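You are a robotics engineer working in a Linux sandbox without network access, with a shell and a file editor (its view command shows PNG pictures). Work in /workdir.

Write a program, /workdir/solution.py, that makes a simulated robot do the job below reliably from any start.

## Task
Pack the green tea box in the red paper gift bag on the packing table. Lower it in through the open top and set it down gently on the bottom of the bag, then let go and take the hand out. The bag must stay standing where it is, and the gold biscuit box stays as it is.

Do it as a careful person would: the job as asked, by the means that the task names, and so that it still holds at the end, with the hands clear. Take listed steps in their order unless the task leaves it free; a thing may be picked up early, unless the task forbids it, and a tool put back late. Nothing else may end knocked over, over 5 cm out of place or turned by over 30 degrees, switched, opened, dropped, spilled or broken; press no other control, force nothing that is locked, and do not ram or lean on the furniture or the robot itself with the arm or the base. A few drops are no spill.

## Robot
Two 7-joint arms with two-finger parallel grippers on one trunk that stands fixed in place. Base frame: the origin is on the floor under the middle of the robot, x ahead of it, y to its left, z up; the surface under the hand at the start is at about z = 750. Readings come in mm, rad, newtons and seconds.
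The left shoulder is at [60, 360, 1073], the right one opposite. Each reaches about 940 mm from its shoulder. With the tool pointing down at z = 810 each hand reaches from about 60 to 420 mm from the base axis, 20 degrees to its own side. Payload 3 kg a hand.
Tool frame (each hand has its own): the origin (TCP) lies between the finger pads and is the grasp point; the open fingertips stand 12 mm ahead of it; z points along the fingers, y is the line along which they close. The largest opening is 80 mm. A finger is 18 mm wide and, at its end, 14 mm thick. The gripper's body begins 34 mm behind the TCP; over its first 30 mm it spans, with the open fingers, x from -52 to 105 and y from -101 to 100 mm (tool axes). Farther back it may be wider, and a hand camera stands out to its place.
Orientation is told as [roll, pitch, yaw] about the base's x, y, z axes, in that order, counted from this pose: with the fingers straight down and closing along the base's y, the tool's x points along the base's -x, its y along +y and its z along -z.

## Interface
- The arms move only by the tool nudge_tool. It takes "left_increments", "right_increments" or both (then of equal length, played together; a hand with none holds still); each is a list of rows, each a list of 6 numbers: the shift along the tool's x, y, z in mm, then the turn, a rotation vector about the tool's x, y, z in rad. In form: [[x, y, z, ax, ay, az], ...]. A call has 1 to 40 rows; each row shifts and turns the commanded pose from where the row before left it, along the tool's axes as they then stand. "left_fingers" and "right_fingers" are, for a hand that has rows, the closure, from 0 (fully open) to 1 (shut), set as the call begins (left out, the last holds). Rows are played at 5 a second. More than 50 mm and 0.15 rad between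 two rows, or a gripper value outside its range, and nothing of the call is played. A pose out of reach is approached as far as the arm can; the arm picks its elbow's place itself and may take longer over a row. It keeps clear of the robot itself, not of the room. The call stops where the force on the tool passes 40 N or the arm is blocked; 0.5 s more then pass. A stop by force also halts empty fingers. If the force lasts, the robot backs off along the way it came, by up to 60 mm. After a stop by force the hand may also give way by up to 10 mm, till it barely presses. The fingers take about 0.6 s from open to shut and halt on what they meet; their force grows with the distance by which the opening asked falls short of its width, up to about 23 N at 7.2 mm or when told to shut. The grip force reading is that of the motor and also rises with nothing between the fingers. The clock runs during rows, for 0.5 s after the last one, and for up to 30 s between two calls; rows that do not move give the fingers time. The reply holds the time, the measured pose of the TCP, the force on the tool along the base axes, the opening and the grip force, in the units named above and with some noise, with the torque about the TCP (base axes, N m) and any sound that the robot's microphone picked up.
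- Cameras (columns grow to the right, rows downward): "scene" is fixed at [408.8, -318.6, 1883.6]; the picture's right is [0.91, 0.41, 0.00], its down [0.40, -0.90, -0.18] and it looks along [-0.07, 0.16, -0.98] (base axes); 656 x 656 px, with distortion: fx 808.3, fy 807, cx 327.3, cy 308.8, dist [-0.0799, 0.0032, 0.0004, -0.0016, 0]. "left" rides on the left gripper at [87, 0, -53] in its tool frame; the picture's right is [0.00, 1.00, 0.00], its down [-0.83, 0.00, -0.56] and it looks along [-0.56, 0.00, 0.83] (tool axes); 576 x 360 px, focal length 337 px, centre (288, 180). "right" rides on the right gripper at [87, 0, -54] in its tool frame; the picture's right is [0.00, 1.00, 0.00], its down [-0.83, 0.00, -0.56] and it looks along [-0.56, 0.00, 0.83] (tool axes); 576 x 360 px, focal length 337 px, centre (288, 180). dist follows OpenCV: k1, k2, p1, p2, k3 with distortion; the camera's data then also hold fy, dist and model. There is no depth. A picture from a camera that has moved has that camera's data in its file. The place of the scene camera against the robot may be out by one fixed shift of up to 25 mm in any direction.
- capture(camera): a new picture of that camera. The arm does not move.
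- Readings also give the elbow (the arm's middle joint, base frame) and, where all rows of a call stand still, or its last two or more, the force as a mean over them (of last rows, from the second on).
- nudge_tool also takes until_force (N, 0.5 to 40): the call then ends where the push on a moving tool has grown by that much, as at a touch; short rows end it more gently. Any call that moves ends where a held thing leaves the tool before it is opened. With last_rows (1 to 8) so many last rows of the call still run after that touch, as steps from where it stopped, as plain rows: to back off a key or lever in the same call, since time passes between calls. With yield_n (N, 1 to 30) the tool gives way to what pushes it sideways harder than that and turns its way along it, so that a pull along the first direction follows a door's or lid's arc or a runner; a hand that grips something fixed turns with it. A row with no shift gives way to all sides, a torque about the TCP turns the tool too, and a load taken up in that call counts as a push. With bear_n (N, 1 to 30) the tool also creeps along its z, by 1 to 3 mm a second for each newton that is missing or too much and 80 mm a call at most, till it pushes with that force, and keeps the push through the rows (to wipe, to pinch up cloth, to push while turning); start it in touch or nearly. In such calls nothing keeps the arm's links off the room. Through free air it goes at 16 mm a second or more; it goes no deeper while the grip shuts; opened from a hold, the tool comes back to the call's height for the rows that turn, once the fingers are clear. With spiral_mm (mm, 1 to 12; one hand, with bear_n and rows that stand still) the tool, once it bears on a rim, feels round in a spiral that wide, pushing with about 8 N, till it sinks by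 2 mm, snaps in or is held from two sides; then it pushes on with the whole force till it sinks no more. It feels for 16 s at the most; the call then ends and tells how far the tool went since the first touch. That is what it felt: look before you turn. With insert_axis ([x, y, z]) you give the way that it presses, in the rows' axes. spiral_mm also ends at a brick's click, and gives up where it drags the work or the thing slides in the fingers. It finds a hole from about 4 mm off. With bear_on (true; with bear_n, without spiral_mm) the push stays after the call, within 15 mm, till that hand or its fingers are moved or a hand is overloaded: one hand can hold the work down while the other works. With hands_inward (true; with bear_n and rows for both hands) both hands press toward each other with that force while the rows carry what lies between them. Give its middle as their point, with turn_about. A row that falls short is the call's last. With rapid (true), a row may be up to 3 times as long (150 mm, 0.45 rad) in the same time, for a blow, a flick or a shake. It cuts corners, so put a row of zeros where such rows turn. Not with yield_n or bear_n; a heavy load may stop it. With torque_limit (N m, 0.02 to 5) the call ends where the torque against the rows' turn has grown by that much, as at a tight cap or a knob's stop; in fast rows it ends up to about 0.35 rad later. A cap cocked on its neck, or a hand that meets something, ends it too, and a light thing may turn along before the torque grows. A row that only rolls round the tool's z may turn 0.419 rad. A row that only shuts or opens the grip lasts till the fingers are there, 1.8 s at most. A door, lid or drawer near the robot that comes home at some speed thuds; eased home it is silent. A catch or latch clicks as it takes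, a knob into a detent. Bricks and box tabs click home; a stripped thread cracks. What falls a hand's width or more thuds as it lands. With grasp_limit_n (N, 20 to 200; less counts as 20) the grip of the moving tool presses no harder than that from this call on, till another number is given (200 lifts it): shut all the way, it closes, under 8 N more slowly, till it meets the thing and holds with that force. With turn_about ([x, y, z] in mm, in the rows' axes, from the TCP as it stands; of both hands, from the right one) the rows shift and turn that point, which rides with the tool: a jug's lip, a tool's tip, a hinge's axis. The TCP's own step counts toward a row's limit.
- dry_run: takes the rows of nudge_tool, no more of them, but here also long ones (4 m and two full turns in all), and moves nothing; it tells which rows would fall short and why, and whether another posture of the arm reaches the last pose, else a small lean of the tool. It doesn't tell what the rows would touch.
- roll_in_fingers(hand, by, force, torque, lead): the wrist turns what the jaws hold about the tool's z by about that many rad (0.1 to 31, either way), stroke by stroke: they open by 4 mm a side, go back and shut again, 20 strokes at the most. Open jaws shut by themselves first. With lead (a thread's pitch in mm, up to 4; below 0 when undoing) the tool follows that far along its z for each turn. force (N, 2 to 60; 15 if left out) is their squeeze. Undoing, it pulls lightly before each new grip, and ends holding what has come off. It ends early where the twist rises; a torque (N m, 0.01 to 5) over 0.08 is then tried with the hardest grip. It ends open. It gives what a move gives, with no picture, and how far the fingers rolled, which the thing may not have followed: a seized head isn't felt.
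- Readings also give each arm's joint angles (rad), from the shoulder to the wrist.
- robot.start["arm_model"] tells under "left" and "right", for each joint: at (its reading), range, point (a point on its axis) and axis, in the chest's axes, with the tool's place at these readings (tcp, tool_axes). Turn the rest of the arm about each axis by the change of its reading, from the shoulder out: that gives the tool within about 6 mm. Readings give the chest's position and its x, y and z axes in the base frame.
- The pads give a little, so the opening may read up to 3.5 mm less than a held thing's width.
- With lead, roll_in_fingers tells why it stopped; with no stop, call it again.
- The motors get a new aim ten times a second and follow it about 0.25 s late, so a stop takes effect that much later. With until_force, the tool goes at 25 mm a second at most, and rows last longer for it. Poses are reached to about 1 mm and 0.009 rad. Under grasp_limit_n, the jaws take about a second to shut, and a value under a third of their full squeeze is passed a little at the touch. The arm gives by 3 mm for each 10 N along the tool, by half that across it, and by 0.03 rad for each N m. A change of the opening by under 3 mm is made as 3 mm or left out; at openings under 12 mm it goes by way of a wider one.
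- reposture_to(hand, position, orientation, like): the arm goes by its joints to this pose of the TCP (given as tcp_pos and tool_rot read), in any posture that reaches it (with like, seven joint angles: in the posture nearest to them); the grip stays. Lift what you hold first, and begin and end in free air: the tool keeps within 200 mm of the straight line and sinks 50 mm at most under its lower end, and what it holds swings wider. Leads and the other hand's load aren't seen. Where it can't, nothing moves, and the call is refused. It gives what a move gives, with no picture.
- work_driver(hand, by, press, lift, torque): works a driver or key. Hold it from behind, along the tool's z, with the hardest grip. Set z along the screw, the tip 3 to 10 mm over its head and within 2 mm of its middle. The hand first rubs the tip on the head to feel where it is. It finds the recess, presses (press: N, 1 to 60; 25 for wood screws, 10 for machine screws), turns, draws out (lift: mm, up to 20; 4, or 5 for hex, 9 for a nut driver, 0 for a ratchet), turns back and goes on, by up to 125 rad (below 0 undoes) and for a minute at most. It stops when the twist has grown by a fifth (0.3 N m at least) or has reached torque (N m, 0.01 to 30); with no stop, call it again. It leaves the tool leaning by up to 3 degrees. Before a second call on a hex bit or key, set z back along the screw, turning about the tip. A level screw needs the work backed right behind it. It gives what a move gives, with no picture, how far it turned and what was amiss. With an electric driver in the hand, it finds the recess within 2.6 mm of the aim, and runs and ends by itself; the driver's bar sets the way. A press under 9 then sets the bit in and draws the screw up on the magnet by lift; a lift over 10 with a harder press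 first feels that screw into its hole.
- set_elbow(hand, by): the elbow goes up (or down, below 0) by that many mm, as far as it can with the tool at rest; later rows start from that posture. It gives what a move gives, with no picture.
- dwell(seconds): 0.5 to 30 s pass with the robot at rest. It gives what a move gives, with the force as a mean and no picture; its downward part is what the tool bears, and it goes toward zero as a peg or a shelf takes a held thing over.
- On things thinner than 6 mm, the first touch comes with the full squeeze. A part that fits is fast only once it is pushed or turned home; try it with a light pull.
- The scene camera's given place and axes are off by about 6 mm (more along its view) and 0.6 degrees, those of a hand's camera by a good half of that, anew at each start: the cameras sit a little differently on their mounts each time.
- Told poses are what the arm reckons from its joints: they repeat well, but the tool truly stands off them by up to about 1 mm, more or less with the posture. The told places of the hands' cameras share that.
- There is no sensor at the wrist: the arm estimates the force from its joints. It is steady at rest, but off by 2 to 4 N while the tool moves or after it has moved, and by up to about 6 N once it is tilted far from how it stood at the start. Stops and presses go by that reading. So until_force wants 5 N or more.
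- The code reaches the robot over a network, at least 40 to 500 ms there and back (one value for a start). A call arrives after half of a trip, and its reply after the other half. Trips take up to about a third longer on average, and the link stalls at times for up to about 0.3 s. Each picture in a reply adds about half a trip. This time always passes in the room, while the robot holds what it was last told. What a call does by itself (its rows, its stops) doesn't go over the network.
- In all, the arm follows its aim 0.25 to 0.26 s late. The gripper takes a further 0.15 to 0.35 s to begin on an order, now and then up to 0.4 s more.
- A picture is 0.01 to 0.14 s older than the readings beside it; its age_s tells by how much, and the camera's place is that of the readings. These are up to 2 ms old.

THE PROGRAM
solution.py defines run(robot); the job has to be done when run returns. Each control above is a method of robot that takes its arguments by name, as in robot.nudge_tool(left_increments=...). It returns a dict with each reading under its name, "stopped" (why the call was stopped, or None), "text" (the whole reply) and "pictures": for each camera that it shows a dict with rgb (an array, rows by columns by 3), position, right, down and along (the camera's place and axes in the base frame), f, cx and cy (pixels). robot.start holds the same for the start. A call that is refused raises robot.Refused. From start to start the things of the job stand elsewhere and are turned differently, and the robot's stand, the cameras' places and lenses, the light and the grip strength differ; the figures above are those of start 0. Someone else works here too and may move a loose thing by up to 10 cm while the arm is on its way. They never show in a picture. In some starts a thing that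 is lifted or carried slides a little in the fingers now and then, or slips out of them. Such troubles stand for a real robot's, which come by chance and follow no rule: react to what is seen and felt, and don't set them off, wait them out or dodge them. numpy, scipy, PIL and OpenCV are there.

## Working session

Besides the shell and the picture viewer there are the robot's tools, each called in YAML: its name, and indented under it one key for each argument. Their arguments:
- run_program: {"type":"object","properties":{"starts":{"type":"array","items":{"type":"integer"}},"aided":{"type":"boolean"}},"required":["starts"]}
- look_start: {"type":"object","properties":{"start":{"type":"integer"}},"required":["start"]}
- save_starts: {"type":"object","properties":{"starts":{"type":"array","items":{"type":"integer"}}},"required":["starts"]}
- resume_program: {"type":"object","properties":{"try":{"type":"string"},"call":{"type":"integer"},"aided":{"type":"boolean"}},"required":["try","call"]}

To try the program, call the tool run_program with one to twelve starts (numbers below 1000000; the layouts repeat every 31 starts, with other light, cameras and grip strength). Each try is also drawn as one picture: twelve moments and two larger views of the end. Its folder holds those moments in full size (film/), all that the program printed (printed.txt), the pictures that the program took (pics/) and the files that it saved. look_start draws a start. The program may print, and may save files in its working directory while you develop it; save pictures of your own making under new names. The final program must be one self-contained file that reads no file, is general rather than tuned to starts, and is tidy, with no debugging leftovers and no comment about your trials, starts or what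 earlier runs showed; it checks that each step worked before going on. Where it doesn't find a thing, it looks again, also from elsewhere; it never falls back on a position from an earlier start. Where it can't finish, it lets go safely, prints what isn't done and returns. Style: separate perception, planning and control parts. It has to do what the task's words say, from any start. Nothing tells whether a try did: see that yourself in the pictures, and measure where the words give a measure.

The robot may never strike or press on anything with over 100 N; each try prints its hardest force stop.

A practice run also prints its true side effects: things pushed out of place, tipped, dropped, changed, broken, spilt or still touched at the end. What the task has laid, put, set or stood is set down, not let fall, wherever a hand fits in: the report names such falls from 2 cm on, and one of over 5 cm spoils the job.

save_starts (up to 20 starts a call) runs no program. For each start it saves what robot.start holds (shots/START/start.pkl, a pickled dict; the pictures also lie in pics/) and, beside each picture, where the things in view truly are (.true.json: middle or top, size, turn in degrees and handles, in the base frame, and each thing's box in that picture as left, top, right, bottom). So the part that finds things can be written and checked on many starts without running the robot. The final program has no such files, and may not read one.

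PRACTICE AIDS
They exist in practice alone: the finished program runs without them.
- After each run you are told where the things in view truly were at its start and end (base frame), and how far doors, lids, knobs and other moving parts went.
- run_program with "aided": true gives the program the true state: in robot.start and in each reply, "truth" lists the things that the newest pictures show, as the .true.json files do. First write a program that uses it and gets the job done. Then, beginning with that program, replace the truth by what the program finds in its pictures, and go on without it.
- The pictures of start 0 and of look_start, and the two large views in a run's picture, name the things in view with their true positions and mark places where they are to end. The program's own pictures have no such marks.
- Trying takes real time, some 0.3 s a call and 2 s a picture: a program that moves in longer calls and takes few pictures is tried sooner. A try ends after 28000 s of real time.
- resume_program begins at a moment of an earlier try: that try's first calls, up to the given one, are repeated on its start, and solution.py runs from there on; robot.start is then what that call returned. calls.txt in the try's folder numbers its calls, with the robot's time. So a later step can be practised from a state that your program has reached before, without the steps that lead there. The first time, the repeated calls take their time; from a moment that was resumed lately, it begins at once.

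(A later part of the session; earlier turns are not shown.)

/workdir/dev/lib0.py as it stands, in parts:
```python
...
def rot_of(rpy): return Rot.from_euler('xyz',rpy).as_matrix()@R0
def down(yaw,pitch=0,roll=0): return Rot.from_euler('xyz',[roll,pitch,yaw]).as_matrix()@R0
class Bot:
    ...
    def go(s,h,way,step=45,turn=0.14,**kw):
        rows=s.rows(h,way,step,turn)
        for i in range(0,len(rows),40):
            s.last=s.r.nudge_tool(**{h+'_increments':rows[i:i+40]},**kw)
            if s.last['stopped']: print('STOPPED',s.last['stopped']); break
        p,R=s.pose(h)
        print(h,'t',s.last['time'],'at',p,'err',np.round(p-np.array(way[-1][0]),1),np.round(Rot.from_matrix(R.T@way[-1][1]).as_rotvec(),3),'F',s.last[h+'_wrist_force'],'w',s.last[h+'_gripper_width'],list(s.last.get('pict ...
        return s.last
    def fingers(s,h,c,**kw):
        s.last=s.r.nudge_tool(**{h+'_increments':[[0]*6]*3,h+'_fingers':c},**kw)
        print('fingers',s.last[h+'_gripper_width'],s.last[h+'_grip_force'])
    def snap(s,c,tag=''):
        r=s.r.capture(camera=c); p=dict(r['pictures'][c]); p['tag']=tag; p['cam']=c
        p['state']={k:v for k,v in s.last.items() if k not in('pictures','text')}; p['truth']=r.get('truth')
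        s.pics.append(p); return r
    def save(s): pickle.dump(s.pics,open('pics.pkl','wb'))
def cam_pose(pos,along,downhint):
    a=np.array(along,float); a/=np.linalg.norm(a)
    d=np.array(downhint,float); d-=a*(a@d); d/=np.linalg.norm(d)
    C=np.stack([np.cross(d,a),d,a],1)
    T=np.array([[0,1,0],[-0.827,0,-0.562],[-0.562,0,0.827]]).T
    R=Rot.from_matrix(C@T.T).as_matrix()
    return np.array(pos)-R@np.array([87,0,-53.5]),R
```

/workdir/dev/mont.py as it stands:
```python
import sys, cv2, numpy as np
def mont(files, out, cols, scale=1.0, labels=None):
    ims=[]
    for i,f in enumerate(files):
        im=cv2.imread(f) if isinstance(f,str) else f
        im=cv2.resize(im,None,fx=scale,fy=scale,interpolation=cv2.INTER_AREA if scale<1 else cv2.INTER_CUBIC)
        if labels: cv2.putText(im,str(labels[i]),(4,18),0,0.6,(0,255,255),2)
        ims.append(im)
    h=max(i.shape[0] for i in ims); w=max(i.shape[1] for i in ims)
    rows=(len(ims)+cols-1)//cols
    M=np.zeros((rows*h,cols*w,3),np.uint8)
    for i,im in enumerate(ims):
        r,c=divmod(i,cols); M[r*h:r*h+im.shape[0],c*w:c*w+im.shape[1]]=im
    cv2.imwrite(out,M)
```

```bash
cd /workdir; grep -v biscuit runs/004_start0/printed.txt | head -20 | cut -c1-170; python3 -c "
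import sys,pickle; sys.path.insert(0,'dev')
from mont import *
P=pickle.load(open('runs/004_start0/pics.pkl','rb'))
mont([p['rgb'][:,:,::-1].copy() for p in P[1:10]],'dev/m.png',3,0.9,list(range(1,10)))
"
```

```text
left t 3.0 at [ 399.9  100.2 1299.9] err [-0.1  0.2 -0.1] [-0.004  0.003 -0.002] F [3.0, 1.6, 0.1] w 79.9 []
left t 5.1 at [ 490.4 -204.8 1223.2] err [ 0.4  0.7 -0.6] [ 0.005 -0.009 -0.   ] F [2.8, 0.5, -0.6] w 79.9 []
right t 8.0 at [ 539.8 -352.9 1150.4] err [-0.1 -0.7  0.4] [0.    0.002 0.002] F [0.0, -0.7, 1.1] w 0.0 []
right t 11.2 at [ 540.2 -352.5 1030.3] err [ 0.3 -0.3  0.3] [0.    0.002 0.002] F [-1.1, -0.8, -0.1] w 0.0 []
right t 14.1 at [ 580.  -354.8 1030.2] err [ 0.1 -0.3  0.2] [ 0.    -0.002 -0.003] F [-0.1, -1.5, -0.1] w 0.0 []
     red gift bag [502.0, -350.0, 883.0] [[580.0, -174.0, 750.0], [441.0, -166.0, 750.0], [420.0, -526.0, 750.0], [560.0, -534.0, 750.0]] 1050.0
     red cord [436.0, -346.0, 1009.0] [[431.0, -286.0, 1015.0], [426.0, -289.0, 1031.0], [421.0, -402.0, 1031.0], [426.0, -406.0, 1015.0]] 1053.0
right t 15.2 at [ 589.3 -354.8 1029.2] err [-0.6  0.2 -0.8] [ 0.    -0.002 -0.003] F [-0.5, -0.7, 0.4] w 0.0 []
     red gift bag [503.0, -350.0, 883.0] [[580.0, -174.0, 751.0], [441.0, -166.0, 750.0], [420.0, -526.0, 750.0], [560.0, -534.0, 751.0]] 1051.0
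     red cord [435.0, -346.0, 1009.0] [[430.0, -286.0, 1015.0], [425.0, -289.0, 1031.0], [419.0, -402.0, 1031.0], [424.0, -406.0, 1015.0]] 1053.0
right t 16.7 at [ 605.2 -355.2 1030.1] err [0.4 0.7 0.1] [-0.    -0.004  0.005] F [-1.9, -1.5, -0.6] w 0.0 []
     red gift bag [517.0, -353.0, 883.0] [[590.0, -175.0, 751.0], [451.0, -170.0, 751.0], [438.0, -530.0, 750.0], [578.0, -535.0, 751.0]] 1051.0
     red cord [450.0, -351.0, 1010.0] [[444.0, -290.0, 1015.0], [439.0, -294.0, 1032.0], [435.0, -406.0, 1031.0], [440.0, -410.0, 1015.0]] 1054.0
right t 19.6 at [ 500.  -349.7 1030.4] err [0.  0.3 0.4] [-0.001  0.005 -0.001] F [0.0, -1.0, -0.4] w 0.0 []
     red gift bag [515.0, -352.0, 883.0] [[590.0, -175.0, 750.0], [451.0, -170.0, 750.0], [438.0, -530.0, 750.0], [578.0, -535.0, 750.0]] 1051.0
     red cord [451.0, -350.0, 1009.0] [[444.0, -290.0, 1015.0], [439.0, -293.0, 1031.0], [436.0, -406.0, 1031.0], [441.0, -410.0, 1015.0]] 1053.0
right t 21.1 at [ 469.8 -348.1 1005. ] err [-0.2  0.2  0. ] [-0.002  0.003 -0.003] F [0.4, -1.0, 1.8] w 0.0 []
right t 22.7 at [ 445.7 -347.3 1005. ] err [ 0.6 -0.4  0. ] [ 0.002 -0.007 -0.002] F [1.2, -0.2, 0.9] w 0.0 []
     red gift bag [512.0, -352.0, 883.0] [[591.0, -175.0, 750.0], [451.0, -170.0, 751.0], [437.0, -530.0, 750.0], [577.0, -535.0, 752.0]] 1052.0
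     red cord [427.0, -349.0, 1007.0] [[427.0, -290.0, 1014.0], [421.0, -290.0, 1037.0], [415.0, -406.0, 1037.0], [421.0, -409.0, 1014.0]] 1053.0
```

View /workdir/dev/m.png

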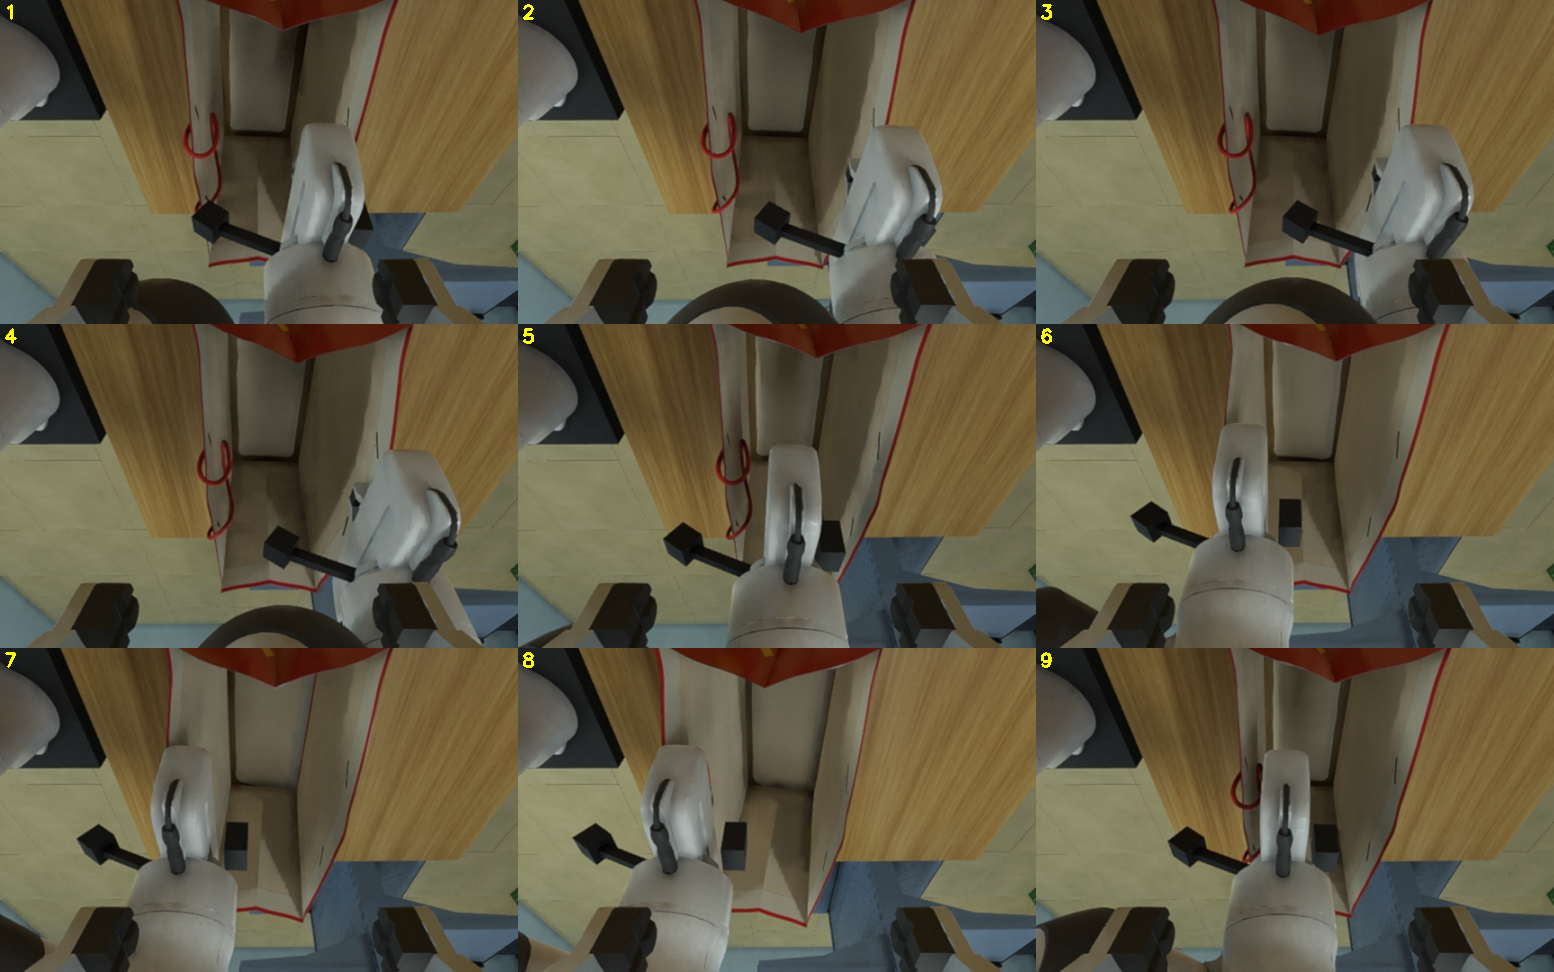

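```bash
cd /workdir; cat dev/lib0.py > solution.py; cat >> solution.py <<'E'
C=np.array([500,-350,750.]); TH=np.radians(-93.2); E_=np.array([np.cos(TH),np.sin(TH),0]); N_=np.array([-E_[1],E_[0],0])
def B(e,n,z): return C+e*E_+n*N_+np.array([0,0,z])
def tr(r):
    for t in r['truth']:
        if 'red' in t['name']: print('    ',t['name'],t['centre'],t.get('top_z'))
def run(robot):
    b=Bot(robot); Y=np.radians(-3.2)
    b.go('left',[((400,100,1300),down(-np.pi/2))])
    b.go('left',[cam_pose((500,-70,1230),(0,-1,-0.9),(0,-1,1))])
    b.go('right',[(B(0,10,400),down(Y))],right_fingers=1.0)
    b.go('right',[(B(0,10,290),down(Y))]); 
    b.go('right',[(B(0,20,265),down(Y))]); 
    b.go('right',[(B(0,15,400),down(Y)),(B(0,0,400),down(Y+np.pi/2)),(B(0,-35,400),down(Y+np.pi))]); 
    b.go('right',[(B(0,-30,290),down(Y+np.pi))]);  tr(b.snap('left'))
    for z in (260,245,230,215,200):
        b.go('right',[(B(0,-28,z),down(Y+np.pi))],step=5);  tr(b.snap('left'))
    for n in (-18,-8,2):
        b.go('right',[(B(0,n,200),down(Y+np.pi))],step=5); tr(b.snap('left'))
    b.go('right',[(B(0,-25,200),down(Y+np.pi))],step=5); tr(b.snap('left'))
    for z in (230,260,400):
        b.go('right',[(B(0,-25,z),down(Y+np.pi))],step=8);  tr(b.snap('left'))
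    b.save()
E
python3 - <<'E'
import pickle,numpy as np,sys
sys.path.insert(0,'dev')
from lib0 import *
P=pickle.load(open('runs/003_start0/pics.pkl','rb'))
def tool(i,x,y,ax,val,x0,y0):
    p=P[i]; u=x0+x/4-.5; v=y0+y/4-.5
    d=p['right']*(u-p['cx'])/p['f']+p['down']*(v-p['cy'])/p['f']+p['along']
    t=np.array(p['state']['right_tcp_pos']); R=rot_of(p['state']['right_tool_rot'])
    o=R.T@(p['position']-t); d=R.T@d
    return (o+d*(val-o[ax])/d[ax]).round(1)
for n,(x,y,val) in dict(c1=(68,518,13),c2=(127,432,13),c3=(218,492,13),c4=(160,578,13),st=(430,625,0),bc1=(797,405,18),bc2=(797,566,18),w1=(370,700,0),w2=(753,700,0),h1=(480,300,100),h2=(707,300,100),h0=(600,266,100),tip=(570,72,54),hous=(220,890,0)).items(): print(n,tool(7,x,y,1,val,170,30))
for n,(x,y,val) in dict(bc1=(1490,368,-52),bc2=(1656,553,-52),tip1=(1312,153,-9),tip2=(1375,153,-9),pad=(1375,222,-9),kn=(1262,300,-9),h1=(1102,400,-20),h2=(2020,400,-20),bump=(1980,745,0),b2=(1930,695,0),b3=(1700,880,-20),h3=(1500,350,-20)).items(): print(n,tool(8,x-1040,y,0,val,180,30))
E
```

```text
c1 [109.4  13.  -71.1]
c2 [ 96.3  13.  -52.2]
c3 [ 76.4  13.  -65.6]
c4 [ 89.3  13.  -84.4]
st [ 30.3   0.  -95.4]
bc1 [-50.2  18.  -48. ]
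bc2 [-50.   18.  -82.9]
w1 [  44.2    0.  -112.6]
w2 [ -44.     0.  -113.2]
h1 [ 19.2 100.  -43.3]
h2 [-16.2 100.  -43.5]
h0 [  0.4 100.  -38.1]
tip [ 1.3 54.  10.4]
hous [  79.    0. -156.]
bc1 [-52.   16.6 -47.2]
bc2 [-52.  -14.9 -83. ]
tip1 [-9.  55.   8.7]
tip2 [-9.  40.9  8.6]
pad [-9.  41.1 -6.8]
kn [ -9.   66.5 -24. ]
h1 [-20.   99.4 -47.7]
h2 [-20.  -98.4 -49.6]
bump [   0.   -96.5 -126.1]
b2 [   0.   -85.1 -114.4]
b3 [ -20.   -28.1 -152.3]
h3 [-20.   13.7 -37.7]
```

run_program:
  starts: [0]
  aided: true

```text
start 0: the program ran to its end; ended at 36 s after 32 calls; force stops 0; side effects: none; picture: runs/005_start0/film.png
truly, at the start (base frame, mm): tea box middle [333.0, -70.0, 815.0], turned -90.0 degrees; red gift bag middle [501.0, -350.0, 883.0]; red cord middle [437.0, -346.0, 1009.0]
truly, at the end (base frame, mm): tea box middle [333.0, -70.0, 815.0], turned -90.0 degrees; red gift bag middle [506.0, -352.0, 883.0]; red cord middle [442.0, -349.0, 1009.0]; biscuit box middle [483.0, -70.0, 815.0], turned -90.0 degrees
0, 883.0] 1051.0
     red cord [437.0, -346.0, 1009.0] 1053.0
right t 17.8 at [ 472.5 -348.7 1009.1] err [ 0.5 -0.3 -0.9] [-0.002 -0.    -0.004] F [0.4, -1.4, 0.4] w 0.0 []
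     red gift bag [501.0, -350.0, 883.0] 1051.0
     red cord [437.0, -346.0, 1009.0] 1053.0
right t 19.1 at [ 472.1 -348.3  995.9] err [0.1 0.1 0.9] [-0.002  0.002  0.005] F [-1.0, -0.4, 2.9] w 0.0 []
     red gift bag [503.0, -350.0, 882.0] 1050.0
     red cord [449.0, -347.0, 1006.0] 1048.0
right t 20.6 at [ 471.5 -348.5  979.4] err [-0.5 -0.1 -0.6] [ 0.002 -0.004 -0.006] F [0.3, 0.3, 0.0] w 0.0 []
     red gift bag [499.0, -350.0, 883.0] 1051.0
     red cord [428.0, -347.0, 1009.0] 1054.0
right t 21.9 at [ 472.2 -348.4  964.9] err [ 0.2  0.  -0.1] [ 0.002 -0.006  0.005] F [0.0, 0.6, 1.9] w 0.0 []
     red gift bag [500.0, -350.0, 883.0] 1050.0
     red cord [428.0, -346.0, 1009.0] 1053.0
right t 23.2 at [ 472.5 -348.5  950. ] err [ 0.5 -0.1  0. ] [-0.002  0.009  0.003] F [0.6, -0.9, 0.0] w 0.0 []
     red gift bag [500.0, -350.0, 883.0] 1050.0
     red cord [427.0, -346.0, 1009.0] 1053.0
right t 24.3 at [ 481.6 -348.9  949.7] err [-0.4  0.1 -0.3] [ 0.002 -0.004 -0.006] F [-0.1, -0.7, 0.8] w 0.0 []
     red gift bag [501.0, -350.0, 883.0] 1050.0
     red cord [434.0, -347.0, 1010.0] 1054.0
right t 25.6 at [ 492.2 -349.4  950. ] err [0.2 0.2 0. ] [-0.005  0.     0.003] F [0.1, -1.3, 0.8] w 0.0 []
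     red gift bag [504.0, -351.0, 883.0] 1051.0
     red cord [437.0, -349.0, 1010.0] 1054.0
right t 26.7 at [ 502.1 -349.7  950.4] err [0.1 0.4 0.4] [0.005 0.002 0.003] F [-0.1, -1.1, 0.8] w 0.0 []
     red gift bag [510.0, -352.0, 883.0] 1052.0
     red cord [442.0, -352.0, 1011.0] 1055.0
right t 28.6 at [ 475.3 -349.2  949.5] err [ 0.3 -0.6 -0.5] [-0.002  0.002 -0.003] F [0.4, 0.5, -0.1] w 0.0 []
     red gift bag [504.0, -352.0, 883.0] 1051.0
     red cord [430.0, -350.0, 1009.0] 1053.0
right t 30.2 at [ 474.7 -348.7  979.6] err [-0.3 -0.1 -0.4] [ 0.002 -0.008 -0.004] F [0.4, -0.2, 0.4] w 0.0 []
     red gift bag [505.0, -352.0, 883.0] 1051.0
     red cord [430.0, -350.0, 1009.0] 1053.0
right t 31.7 at [ 474.9 -348.4 1010.2] err [-0.1  0.2  0.2] [-0.002  0.002  0.005] F [-0.5, -0.2, 1.0] w 0.0 []
     red gift bag [506.0, -352.0, 883.0] 1051.0
     red cord [442.0, -349.0, 1009.0] 1053.0
right t 36.0 at [ 475.1 -348.8 1150.6] err [ 0.1 -0.2  0.6] [-0.002  0.002 -0.004] F [-0.5, 0.3, 0.1] w 0.0 []
     red gift bag [506.0, -352.0, 883.0] 1051.0
     red cord [442.0, -349.0, 1009.0] 1053.0
```

```bash
cd /workdir; python3 -c "
import sys,pickle; sys.path.insert(0,'dev')
from mont import *
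P=pickle.load(open('runs/005_start0/pics.pkl','rb'))
mont([p['rgb'][40:330,130:450,::-1].copy() for p in P[:12]],'dev/m.png',4,1.4,list(range(12)))
"
```

```text
(no output)
```

View /workdir/dev/m.png

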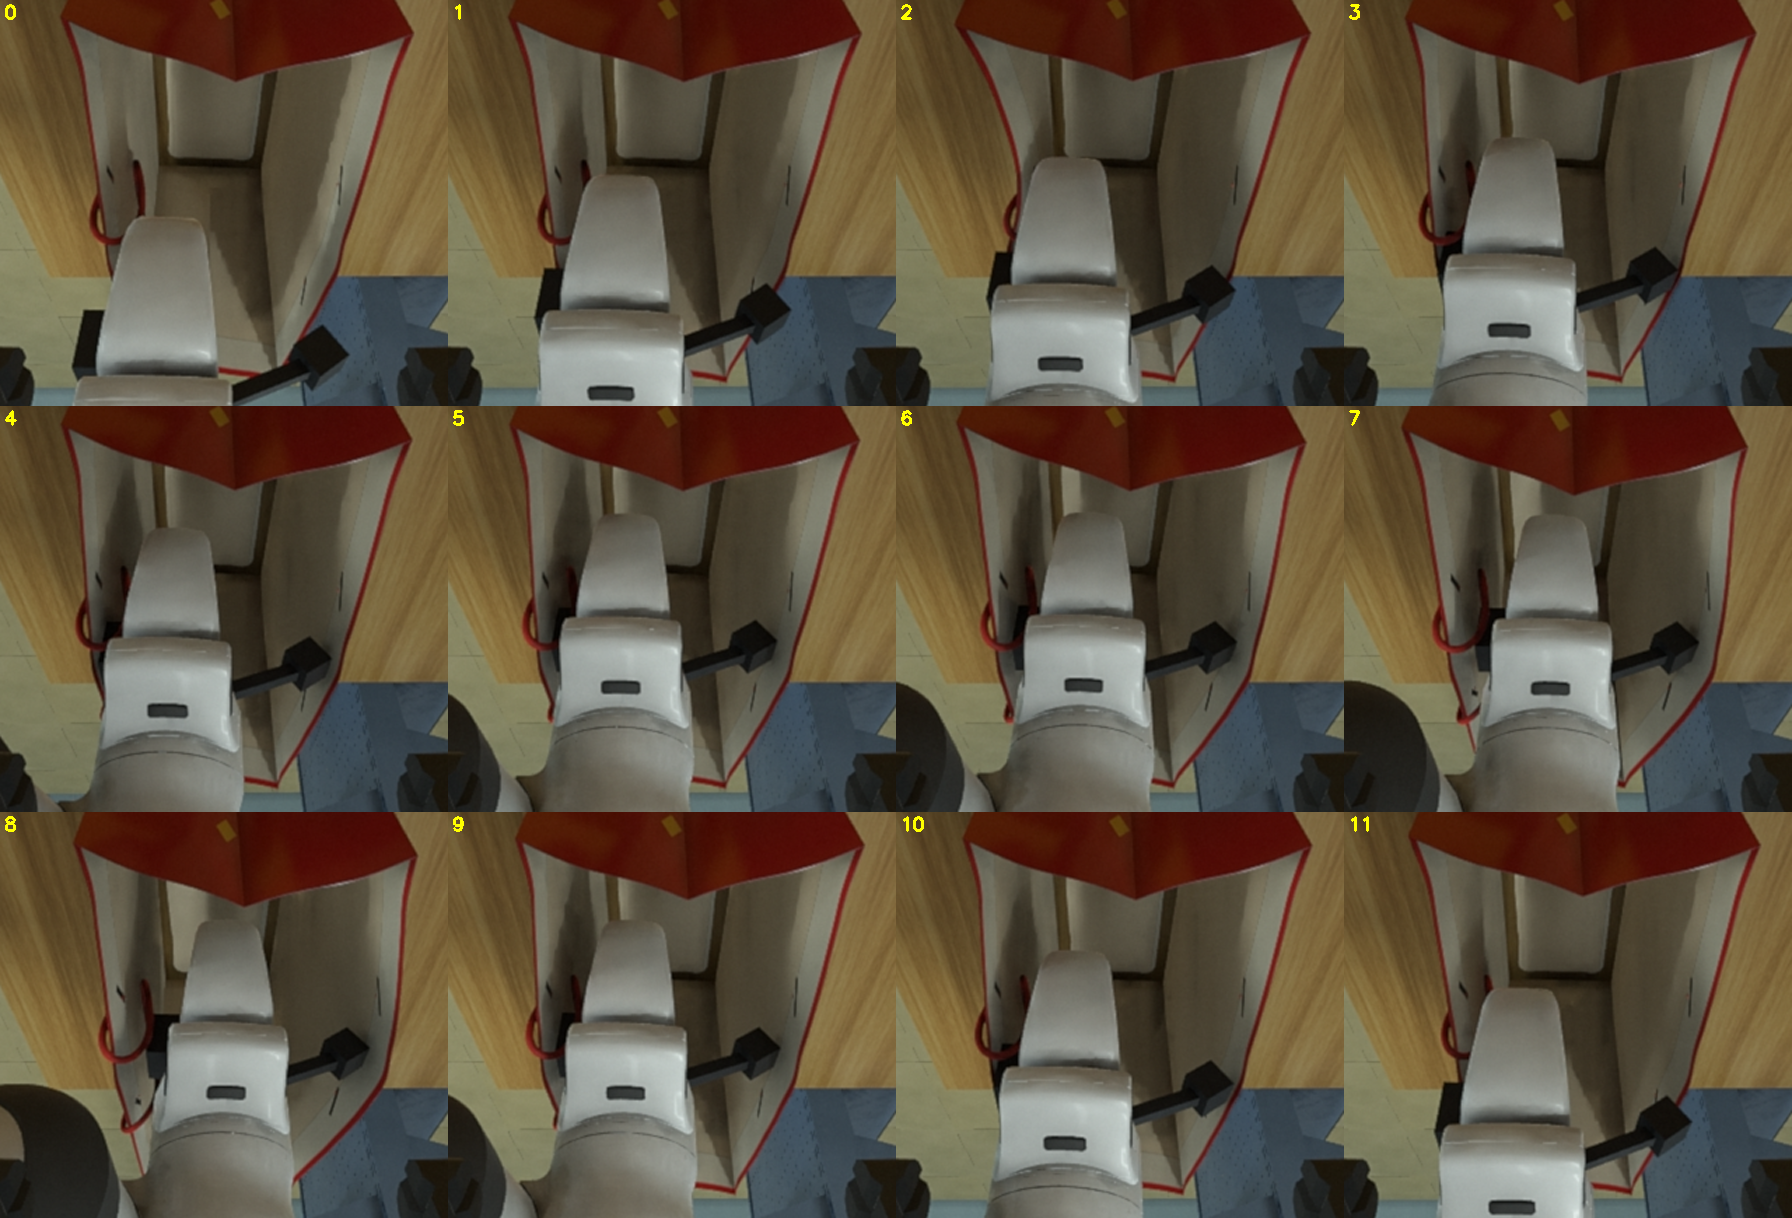

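```bash
cd /workdir; cat dev/lib0.py > solution.py; cat >> solution.py <<'E'
C=np.array([500,-350,750.]); TH=np.radians(-93.2); E_=np.array([np.cos(TH),np.sin(TH),0]); N_=np.array([-E_[1],E_[0],0])
def B(e,n,z): return C+e*E_+n*N_+np.array([0,0,z])
def tr(r):
    print('    ',[(t['name'],t['centre'],t.get('top_z') or (t.get('yaw'),t.get('tilt'))) for t in r['truth'] if 'bisc' not in t['name']])
def lean(az,th):
    return down(az+np.pi)@Rot.from_rotvec([0,-th,0]).as_matrix()
def run(robot):
    b=Bot(robot); T=np.radians(22); AZ=np.radians(-3.2)
    b.go('left',[((400,300,1300),down(0))])
    G=lean(-np.pi/2,T); g=np.array([333,-70+28,871.]); print(G)
    b.go('right',[(g+[0,0,330],G)]); b.snap('right')
    b.go('right',[(g+[0,0,60],G)]); b.snap('right')
    b.go('right',[(g,G)],step=15); b.snap('right')
    print(robot.dwell(seconds=1)['right_wrist_force'])
    b.fingers('right',1.0); b.snap('right')
    b.go('right',[(g+[0,0,40],G)],step=15); print(robot.dwell(seconds=1)['right_wrist_force']); tr(b.snap('right'))
    L=lean(AZ,T)
    b.go('right',[(g+[0,0,350],G),(B(0,-28,470),L)],step=30,turn=.1); tr(b.snap('right')); print(b.last['right_joint angles'])
    b.go('left',[((450,150,1300),down(-np.pi/2)),cam_pose((500,-50,1230),(0,-1,-0.8),(0,-1,1))])
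    for e,n,z in [(0,-28,310),(0,-50,292),(0,-50,268),(0,-38,248),(0,-38,215),(0,-42,180),(0,-42,140)]:
        b.go('right',[(B(e,n,z),L)],step=10); tr(b.snap('left'))
    b.snap('right')
    b.go('right',[(B(0,-42,115),L)],step=2,until_force=6); tr(b.snap('left')); b.snap('scene');print(b.last['right_joint angles'])
    b.fingers('right',0.0); tr(b.snap('right'))
    for e,n,z in [(0,-42,148),(65,-42,150),(65,-42,190),(65,-42,230),(65,-44,260),(65,-48,300),(40,-40,400)]:
        b.go('right',[(B(e,n,z),L)],step=10); tr(b.snap('left'))
    b.snap('right')
    b.save()
E
```

```text
(no output)
```

run_program:
  starts: [0]
  aided: true

```text
start 0: the program ran to its end; ended at 57 s after 51 calls; force stops 0; side effects: none; picture: runs/006_start0/film.png
truly, at the start (base frame, mm): tea box middle [333.0, -70.0, 815.0], turned -90.0 degrees; red gift bag middle [501.0, -350.0, 883.0]; red cord middle [437.0, -346.0, 1009.0]
truly, at the end (base frame, mm): tea box middle [486.0, -352.0, 816.0], turned -3.0 degrees; red gift bag middle [501.0, -353.0, 883.0]; red cord middle [435.0, -351.0, 1009.0]; biscuit box middle [483.0, -70.0, 815.0], turned -90.0 degrees
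053.0)]
STOPPED stopped in row 10 (right hand): the force on the tool changed by as much as was asked; the commanded pose now lies on the row's line, as far along as the tool got
right t 42.2 at [ 458.1 -347.6  876.9] err [ 0.   0.1 11.9] [0.001 0.001 0.003] F [0.5, 1.1, 2.3] w 44.2 []
     [('tea box', [487.0, -349.0, 821.0], (-3.0, 0)), ('red gift bag', [502.0, -350.0, 882.0], 1050.0), ('red cord', [416.0, -344.0, 994.0], 1045.0)]
[0.527, 0.124, -0.503, 2.456, 0.105, 0.967, -3.149]
fingers 79.9 0.0
     [('tea box', [487.0, -349.0, 816.0], (-4.0, 0)), ('red gift bag', [502.0, -350.0, 882.0], 1051.0), ('red cord', [418.0, -345.0, 995.0], 1047.0)]
right t 46.0 at [ 457.3 -347.6  895. ] err [-0.8  0.1 -3. ] [-0.002 -0.005  0.004] F [0.9, -0.6, 0.6] w 79.9 []
     [('tea box', [487.0, -349.0, 816.0], (-4.0, 0)), ('red gift bag', [502.0, -350.0, 883.0], 1050.0), ('red cord', [430.0, -346.0, 1007.0], 1053.0)]
right t 48.0 at [ 454.  -412.6  900.7] err [-0.4 -0.   0.7] [0.002 0.003 0.001] F [-0.4, 0.6, 1.5] w 79.9 []
     [('tea box', [486.0, -352.0, 816.0], (-3.0, 0)), ('red gift bag', [501.0, -353.0, 883.0], 1051.0), ('red cord', [422.0, -375.0, 1011.0], 1053.0)]
right t 49.5 at [ 453.9 -413.   940.1] err [-0.5 -0.4  0.1] [ 0.     0.    -0.004] F [-0.7, -0.3, -0.9] w 79.9 []
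     [('tea box', [486.0, -352.0, 816.0], (-3.0, 0)), ('red gift bag', [501.0, -353.0, 883.0], 1051.0), ('red cord', [427.0, -372.0, 1016.0], 1055.0)]
right t 51.0 at [ 454.7 -412.1  979.6] err [ 0.3  0.5 -0.4] [ 0.     0.    -0.004] F [-1.0, 0.7, 0.9] w 79.9 []
     [('tea box', [486.0, -352.0, 816.0], (-3.0, 0)), ('red gift bag', [501.0, -353.0, 883.0], 1050.0), ('red cord', [432.0, -371.0, 1017.0], 1055.0)]
right t 52.5 at [ 452.6 -412.3 1009.6] err [ 0.2  0.1 -0.4] [ 0.003 -0.002  0.003] F [-0.3, -0.3, -1.4] w 79.9 []
     [('tea box', [486.0, -352.0, 816.0], (-3.0, 0)), ('red gift bag', [501.0, -353.0, 883.0], 1050.0), ('red cord', [435.0, -351.0, 1009.0], 1054.0)]
right t 54.2 at [ 447.7 -412.3 1050.3] err [-0.7 -0.1  0.3] [-0.002  0.002  0.007] F [-0.2, -1.4, -2.1] w 79.9 []
     [('tea box', [486.0, -352.0, 816.0], (-3.0, 0)), ('red gift bag', [501.0, -353.0, 883.0], 1051.0), ('red cord', [436.0, -351.0, 1009.0], 1054.0)]
right t 57.2 at [ 457.5 -387.9 1149.8] err [-0.3 -0.2 -0.2] [-0.006  0.    -0.002] F [0.4, -0.9, 0.0] w 79.9 []
     [('tea box', [486.0, -352.0, 816.0], (-3.0, 0)), ('red gift bag', [501.0, -353.0, 883.0], 1051.0), ('red cord', [435.0, -351.0, 1009.0], 1054.0)]
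```

```bash
cd /workdir; head -36 runs/006_start0/printed.txt | sed 's/red gift //; s/\.0\b//g' | cut -c1-150; python3 -c "
import sys,pickle; sys.path.insert(0,'dev')
from mont import *
P=pickle.load(open('runs/006_start0/pics.pkl','rb'))
L=[p for p in P if p['cam']=='left']
mont([p['rgb'][20:340,100:460,::-1].copy() for p in L],'dev/m.png',5,1.0,list(range(20)))
L=[p for p in P if p['cam']=='right']
mont([p['rgb'][:,:,::-1].copy() for p in L],'dev/m2.png',3,0.9,list(range(20)))
"
```

```text
left t 2.4 at [ 400.4  300.5 1299.9] err [ 0.4  0.5 -0.1] [-0.004 -0.004  0.   ] F [1.3, 0.7, 1.4] w 79.9 []
[[-2.05876173e-16 -1.00000000e+00  8.31793730e-17]
 [-9.27183855e-01  2.22044605e-16  3.74606593e-01]
 [-3.74606593e-01  0.00000000e+00 -9.27183855e-01]]
right t 5.5 at [ 332.6  -41.7 1201.6] err [-0.4  0.3  0.6] [-0.001  0.     0.   ] F [-0.2, -0.1, 0] w 79.9 []
right t 7.6 at [333.4 -42.4 931.5] err [ 0.4 -0.4  0.5] [-0.002  0.003  0.   ] F [0.5, -0.5, 0.5] w 79.9 []
right t 9.3 at [332.  -42.1 870.9] err [-1.  -0.1 -0.1] [-0.003  0.002 -0.002] F [-1.1, -0.1, 0.7] w 79.9 []
[-1.1, 0, 0.6]
fingers 44.2 22.4
right t 14.1 at [333.1 -41.8 911.1] err [0.1 0.2 0.1] [-0.002  0.002  0.002] F [0.2, -0.3, -1.1] w 44.2 []
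[-0.3, -0.3, -1.9]
     [('tea box', [333, -70, 855], (-90, 0)), ('bag', [501, -350, 883], 1051), ('marker pen', [465, 130, 759], (-86, 0)), ('red cord', [437, -346, 100
right t 21.8 at [ 470.6 -348.1 1220.5] err [-1.4  0.3  0.5] [-0.001  0.007 -0.006] F [-0.2, 1.2, -1.3] w 44.2 []
     [('tea box', [499, -350, 1164], (-4, 1)), ('bag', [501, -350, 883], 1051), ('red cord', [437, -346, 1009], 1053)]
[0.578, -0.23, -0.496, 1.864, -0.045, 1.868, -2.971]
left t 26.5 at [ 499.7 -148.6 1204.7] err [-0.3  0.3  0.2] [ 0.002 -0.009 -0.003] F [3.1, 1.3, 0.6] w 79.9 []
right t 30.6 at [ 472.5 -350.  1060.4] err [ 0.5 -1.6  0.4] [0.007 0.    0.   ] F [1.9, 0, -1.8] w 44.2 []
     [('tea box', [501, -351, 1004], (-3, 0)), ('bag', [501, -350, 883], 1051), ('red cord', [437, -346, 1009], 1053)]
right t 31.9 at [ 450.3 -346.5 1042.2] err [0.2 0.7 0.2] [-0.004 -0.002  0.003] F [-2.1, 0.2, -2.1] w 44.2 []
     [('tea box', [478, -348, 986], (-3, 0)), ('bag', [500, -350, 883], 1050), ('red cord', [428, -345, 1007], 1053)]
right t 33.2 at [ 450.  -347.7 1017.7] err [-0.1 -0.5 -0.3] [-0.004  0.003 -0.003] F [0.4, -0.2, -1.3] w 44.2 []
     [('tea box', [478, -349, 961], (-3, 1)), ('bag', [500, -350, 883], 1051), ('red cord', [428, -345, 1007], 1053)]
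right t 34.5 at [ 461.8 -347.8  997.9] err [-0.3  0.1 -0.1] [0.005 0.004 0.001] F [-0.2, -0.8, -0.9] w 44.2 []
     [('tea box', [490, -349, 942], (-3, 0)), ('bag', [502, -350, 883], 1050), ('red cord', [436, -346, 1009], 1053)]
right t 36 at [ 462.1 -348.2  965.2] err [ 0.  -0.3  0.2] [ 0.001 -0.003  0.003] F [0.4, -0.2, -1.9] w 44.2 []
     [('tea box', [491, -349, 909], (-3, 0)), ('bag', [502, -350, 883], 1050), ('red cord', [436, -346, 1009], 1053)]
right t 37.5 at [ 458.2 -348.1  930. ] err [ 0.1 -0.4  0. ] [-0.002 -0.003 -0.004] F [0.1, -0.1, -1.4] w 44.2 []
     [('tea box', [487, -350, 874], (-4, 0)), ('bag', [502, -350, 883], 1050), ('red cord', [433, -346, 1009], 1053)]
right t 39.2 at [ 457.9 -346.6  890.4] err [-0.2  1.1  0.4] [-0.002 -0.003 -0.004] F [-0.2, -0.5, -0.6] w 44.2 []
     [('tea box', [486, -348, 834], (-4, 0)), ('bag', [502, -350, 883], 1050), ('red cord', [429, -346, 1005], 1053)]
STOPPED stopped in row 10 (right hand): the force on the tool changed by as much as was asked; the commanded pose now lies on the row's line, as far a
right t 42.2 at [ 458.1 -347.6  876.9] err [ 0.   0.1 11.9] [0.001 0.001 0.003] F [0.5, 1.1, 2.3] w 44.2 []
     [('tea box', [487, -349, 821], (-3, 0)), ('bag', [502, -350, 882], 1050), ('red cord', [416, -344, 994], 1045)]
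[0.527, 0.124, -0.503, 2.456, 0.105, 0.967, -3.149]
fingers 79.9 0
     [('tea box', [487, -349, 816], (-4, 0)), ('bag', [502, -350, 882], 1051), ('red cord', [418, -345, 995], 1047)]
```

View /workdir/dev/m.png

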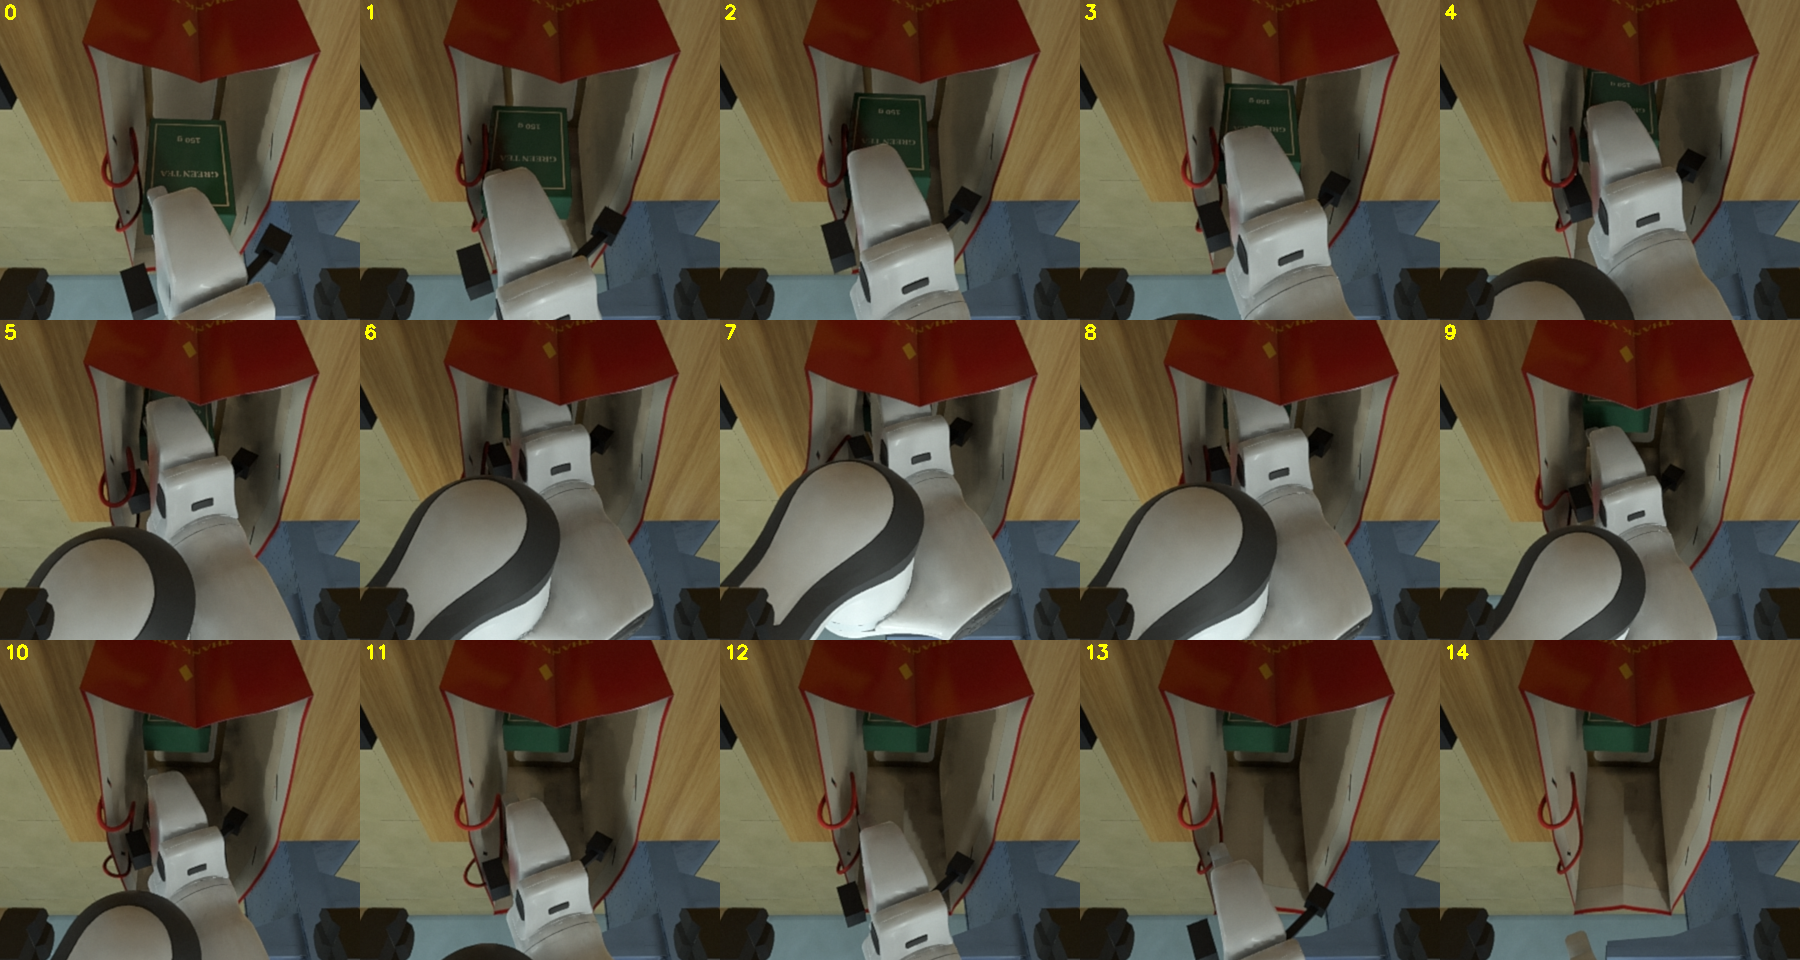

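View /workdir/dev/m2.png

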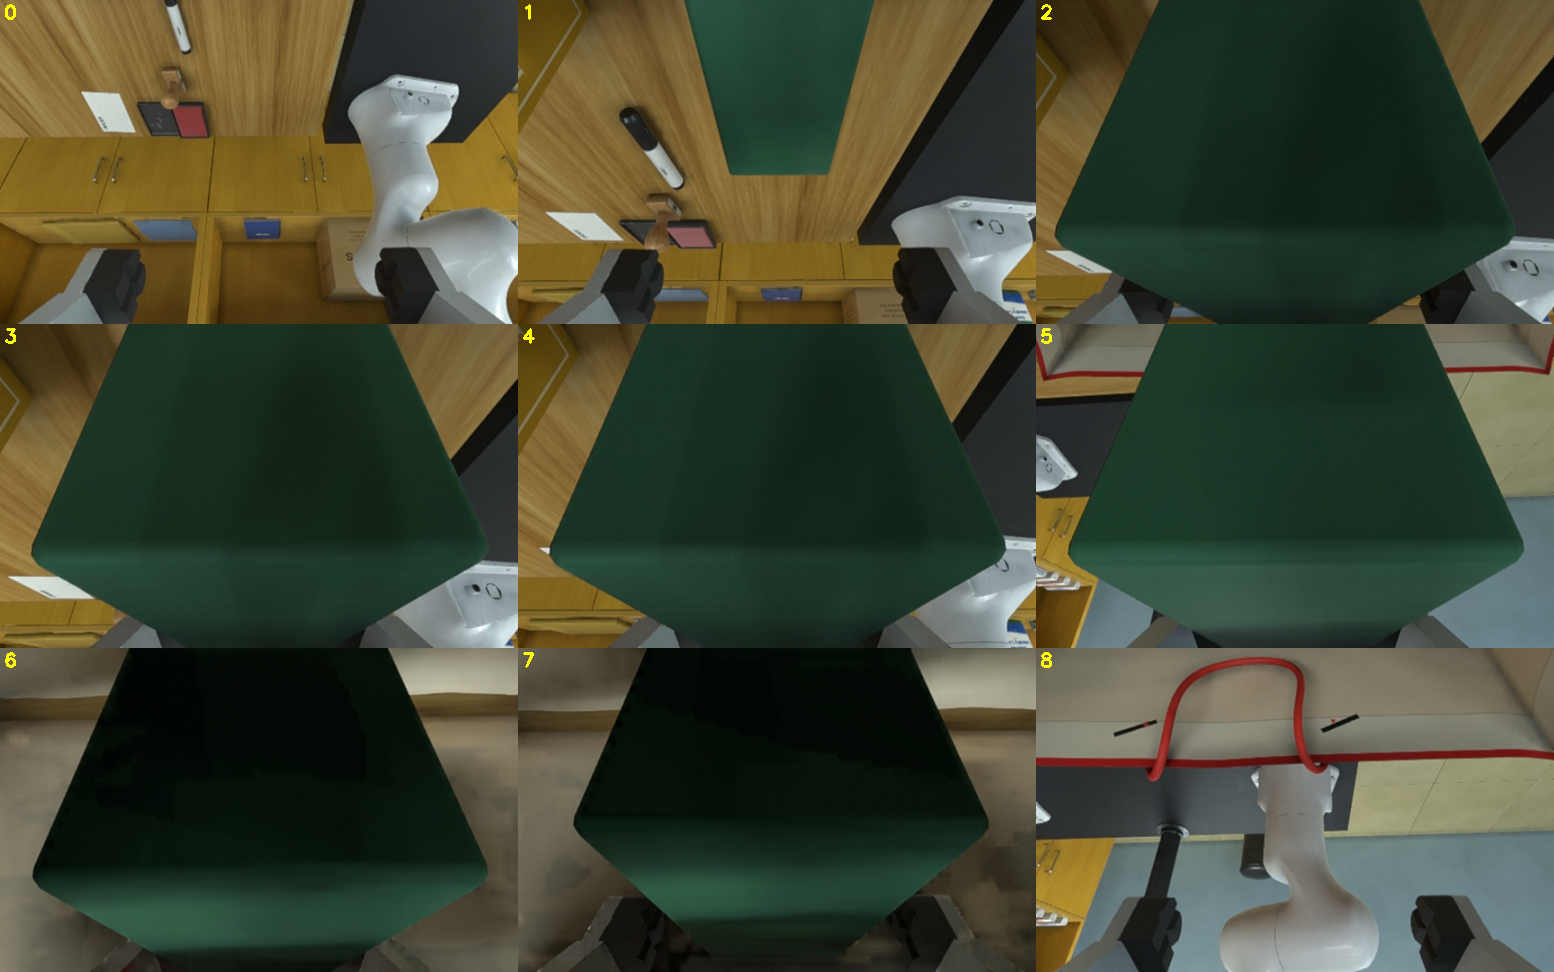

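```bash
cd /workdir; python3 -c "
import sys,pickle; sys.path.insert(0,'dev')
from mont import *
P=pickle.load(open('runs/006_start0/pics.pkl','rb'))
L=[p for p in P if p['cam']=='left']
S=[p for p in P if p['cam']=='scene'][0]
f=lambda im:(255*(im/255.)**0.7).astype('uint8')
mont([f(L[i]['rgb'][100:240,170:320,::-1].copy()) for i in (4,5,6,7,8,9)],'dev/m.png',3,3.5,(4,5,6,7,8,9))
"
cat > dev/cord.py <<'E'
import pickle,numpy as np,cv2
from scipy.optimize import least_squares
P=pickle.load(open('runs/003_start0/pics.pkl','rb'))
Q=pickle.load(open('runs/006_start0/pics.pkl','rb'))[-1]
c=np.array([500,-350,750.]); th=np.radians(-93.2); e=np.array([np.cos(th),np.sin(th),0]); n=np.array([-e[1],e[0],0])
def proj(p,X):
    d=X-p['position']; z=d@p['along']; return np.stack([p['cx']+p['f']*(d@p['right'])/z,p['cy']+p['f']*(d@p['down'])/z],-1)
g=np.stack(np.meshgrid(np.arange(-80,80,1.5),np.arange(-95,-35,1.5),np.arange(190,310,1.5),indexing='ij'),-1).reshape(-1,3)
X=c+g[:,:1]*e+g[:,1:2]*n+g[:,2:]*[0,0,1]
ok=np.ones(len(X),bool)
for p,o in [(P[1],0),(P[2],0),(P[3],0),(Q,np.array([-1.5,-4,0]))]:
    im=p['rgb'].astype(float); m=((im[...,0]>1.9*im[...,1])&(im[...,0]>50)).astype('uint8'); m=cv2.dilate(m,np.ones((3,3) if p is not Q else (9,9)))
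    uv=np.round(proj(p,X+o)).astype(int); ins=(uv[:,0]>=0)&(uv[:,0]<576)&(uv[:,1]>=0)&(uv[:,1]<360)
    k=np.zeros(len(X),bool); k[ins]=m[uv[ins,1],uv[ins,0]]>0; ok&=k
G=g[ok]
for z in range(190,310,10):
    for s in (-1,1):
        k=(G[:,2]>=z)&(G[:,2]<z+10)&(s*G[:,0]>0)
        if k.any(): print(z,s,G[k][:,0].min(),G[k][:,0].max(),'n',G[k][:,1].min(),G[k][:,1].max())
E
python3 dev/cord.py
```

```text
190 -1 -26.0 -0.5 n -72.5 -65.0
190 1 1.0 26.5 n -72.5 -65.0
200 -1 -29.0 -0.5 n -69.5 -63.5
200 1 1.0 29.5 n -69.5 -63.5
210 -1 -32.0 -14.0 n -68.0 -62.0
210 1 23.5 32.5 n -65.0 -60.5
220 -1 -35.0 -23.0 n -65.0 -59.0
220 1 31.0 35.5 n -63.5 -57.5
230 -1 -38.0 -29.0 n -63.5 -56.0
230 1 34.0 38.5 n -62.0 -56.0
240 -1 -41.0 -32.0 n -60.5 -54.5
240 1 32.5 41.5 n -59.0 -53.0
250 -1 -53.0 -33.5 n -86.0 -53.0
250 1 32.5 41.5 n -57.5 -51.5
260 -1 -56.0 -32.0 n -86.0 -51.5
260 1 32.5 40.0 n -56.0 -50.0
270 -1 -57.5 -32.0 n -83.0 -51.5
270 1 32.5 59.5 n -80.0 -50.0
280 -1 -59.0 -32.0 n -84.5 -51.5
280 1 32.5 59.5 n -81.5 -50.0
290 -1 -57.5 -30.5 n -83.0 -51.5
290 1 32.5 56.5 n -81.5 -50.0
300 -1 -53.0 -18.5 n -80.0 -51.5
300 1 35.5 50.5 n -75.5 -59.0
```

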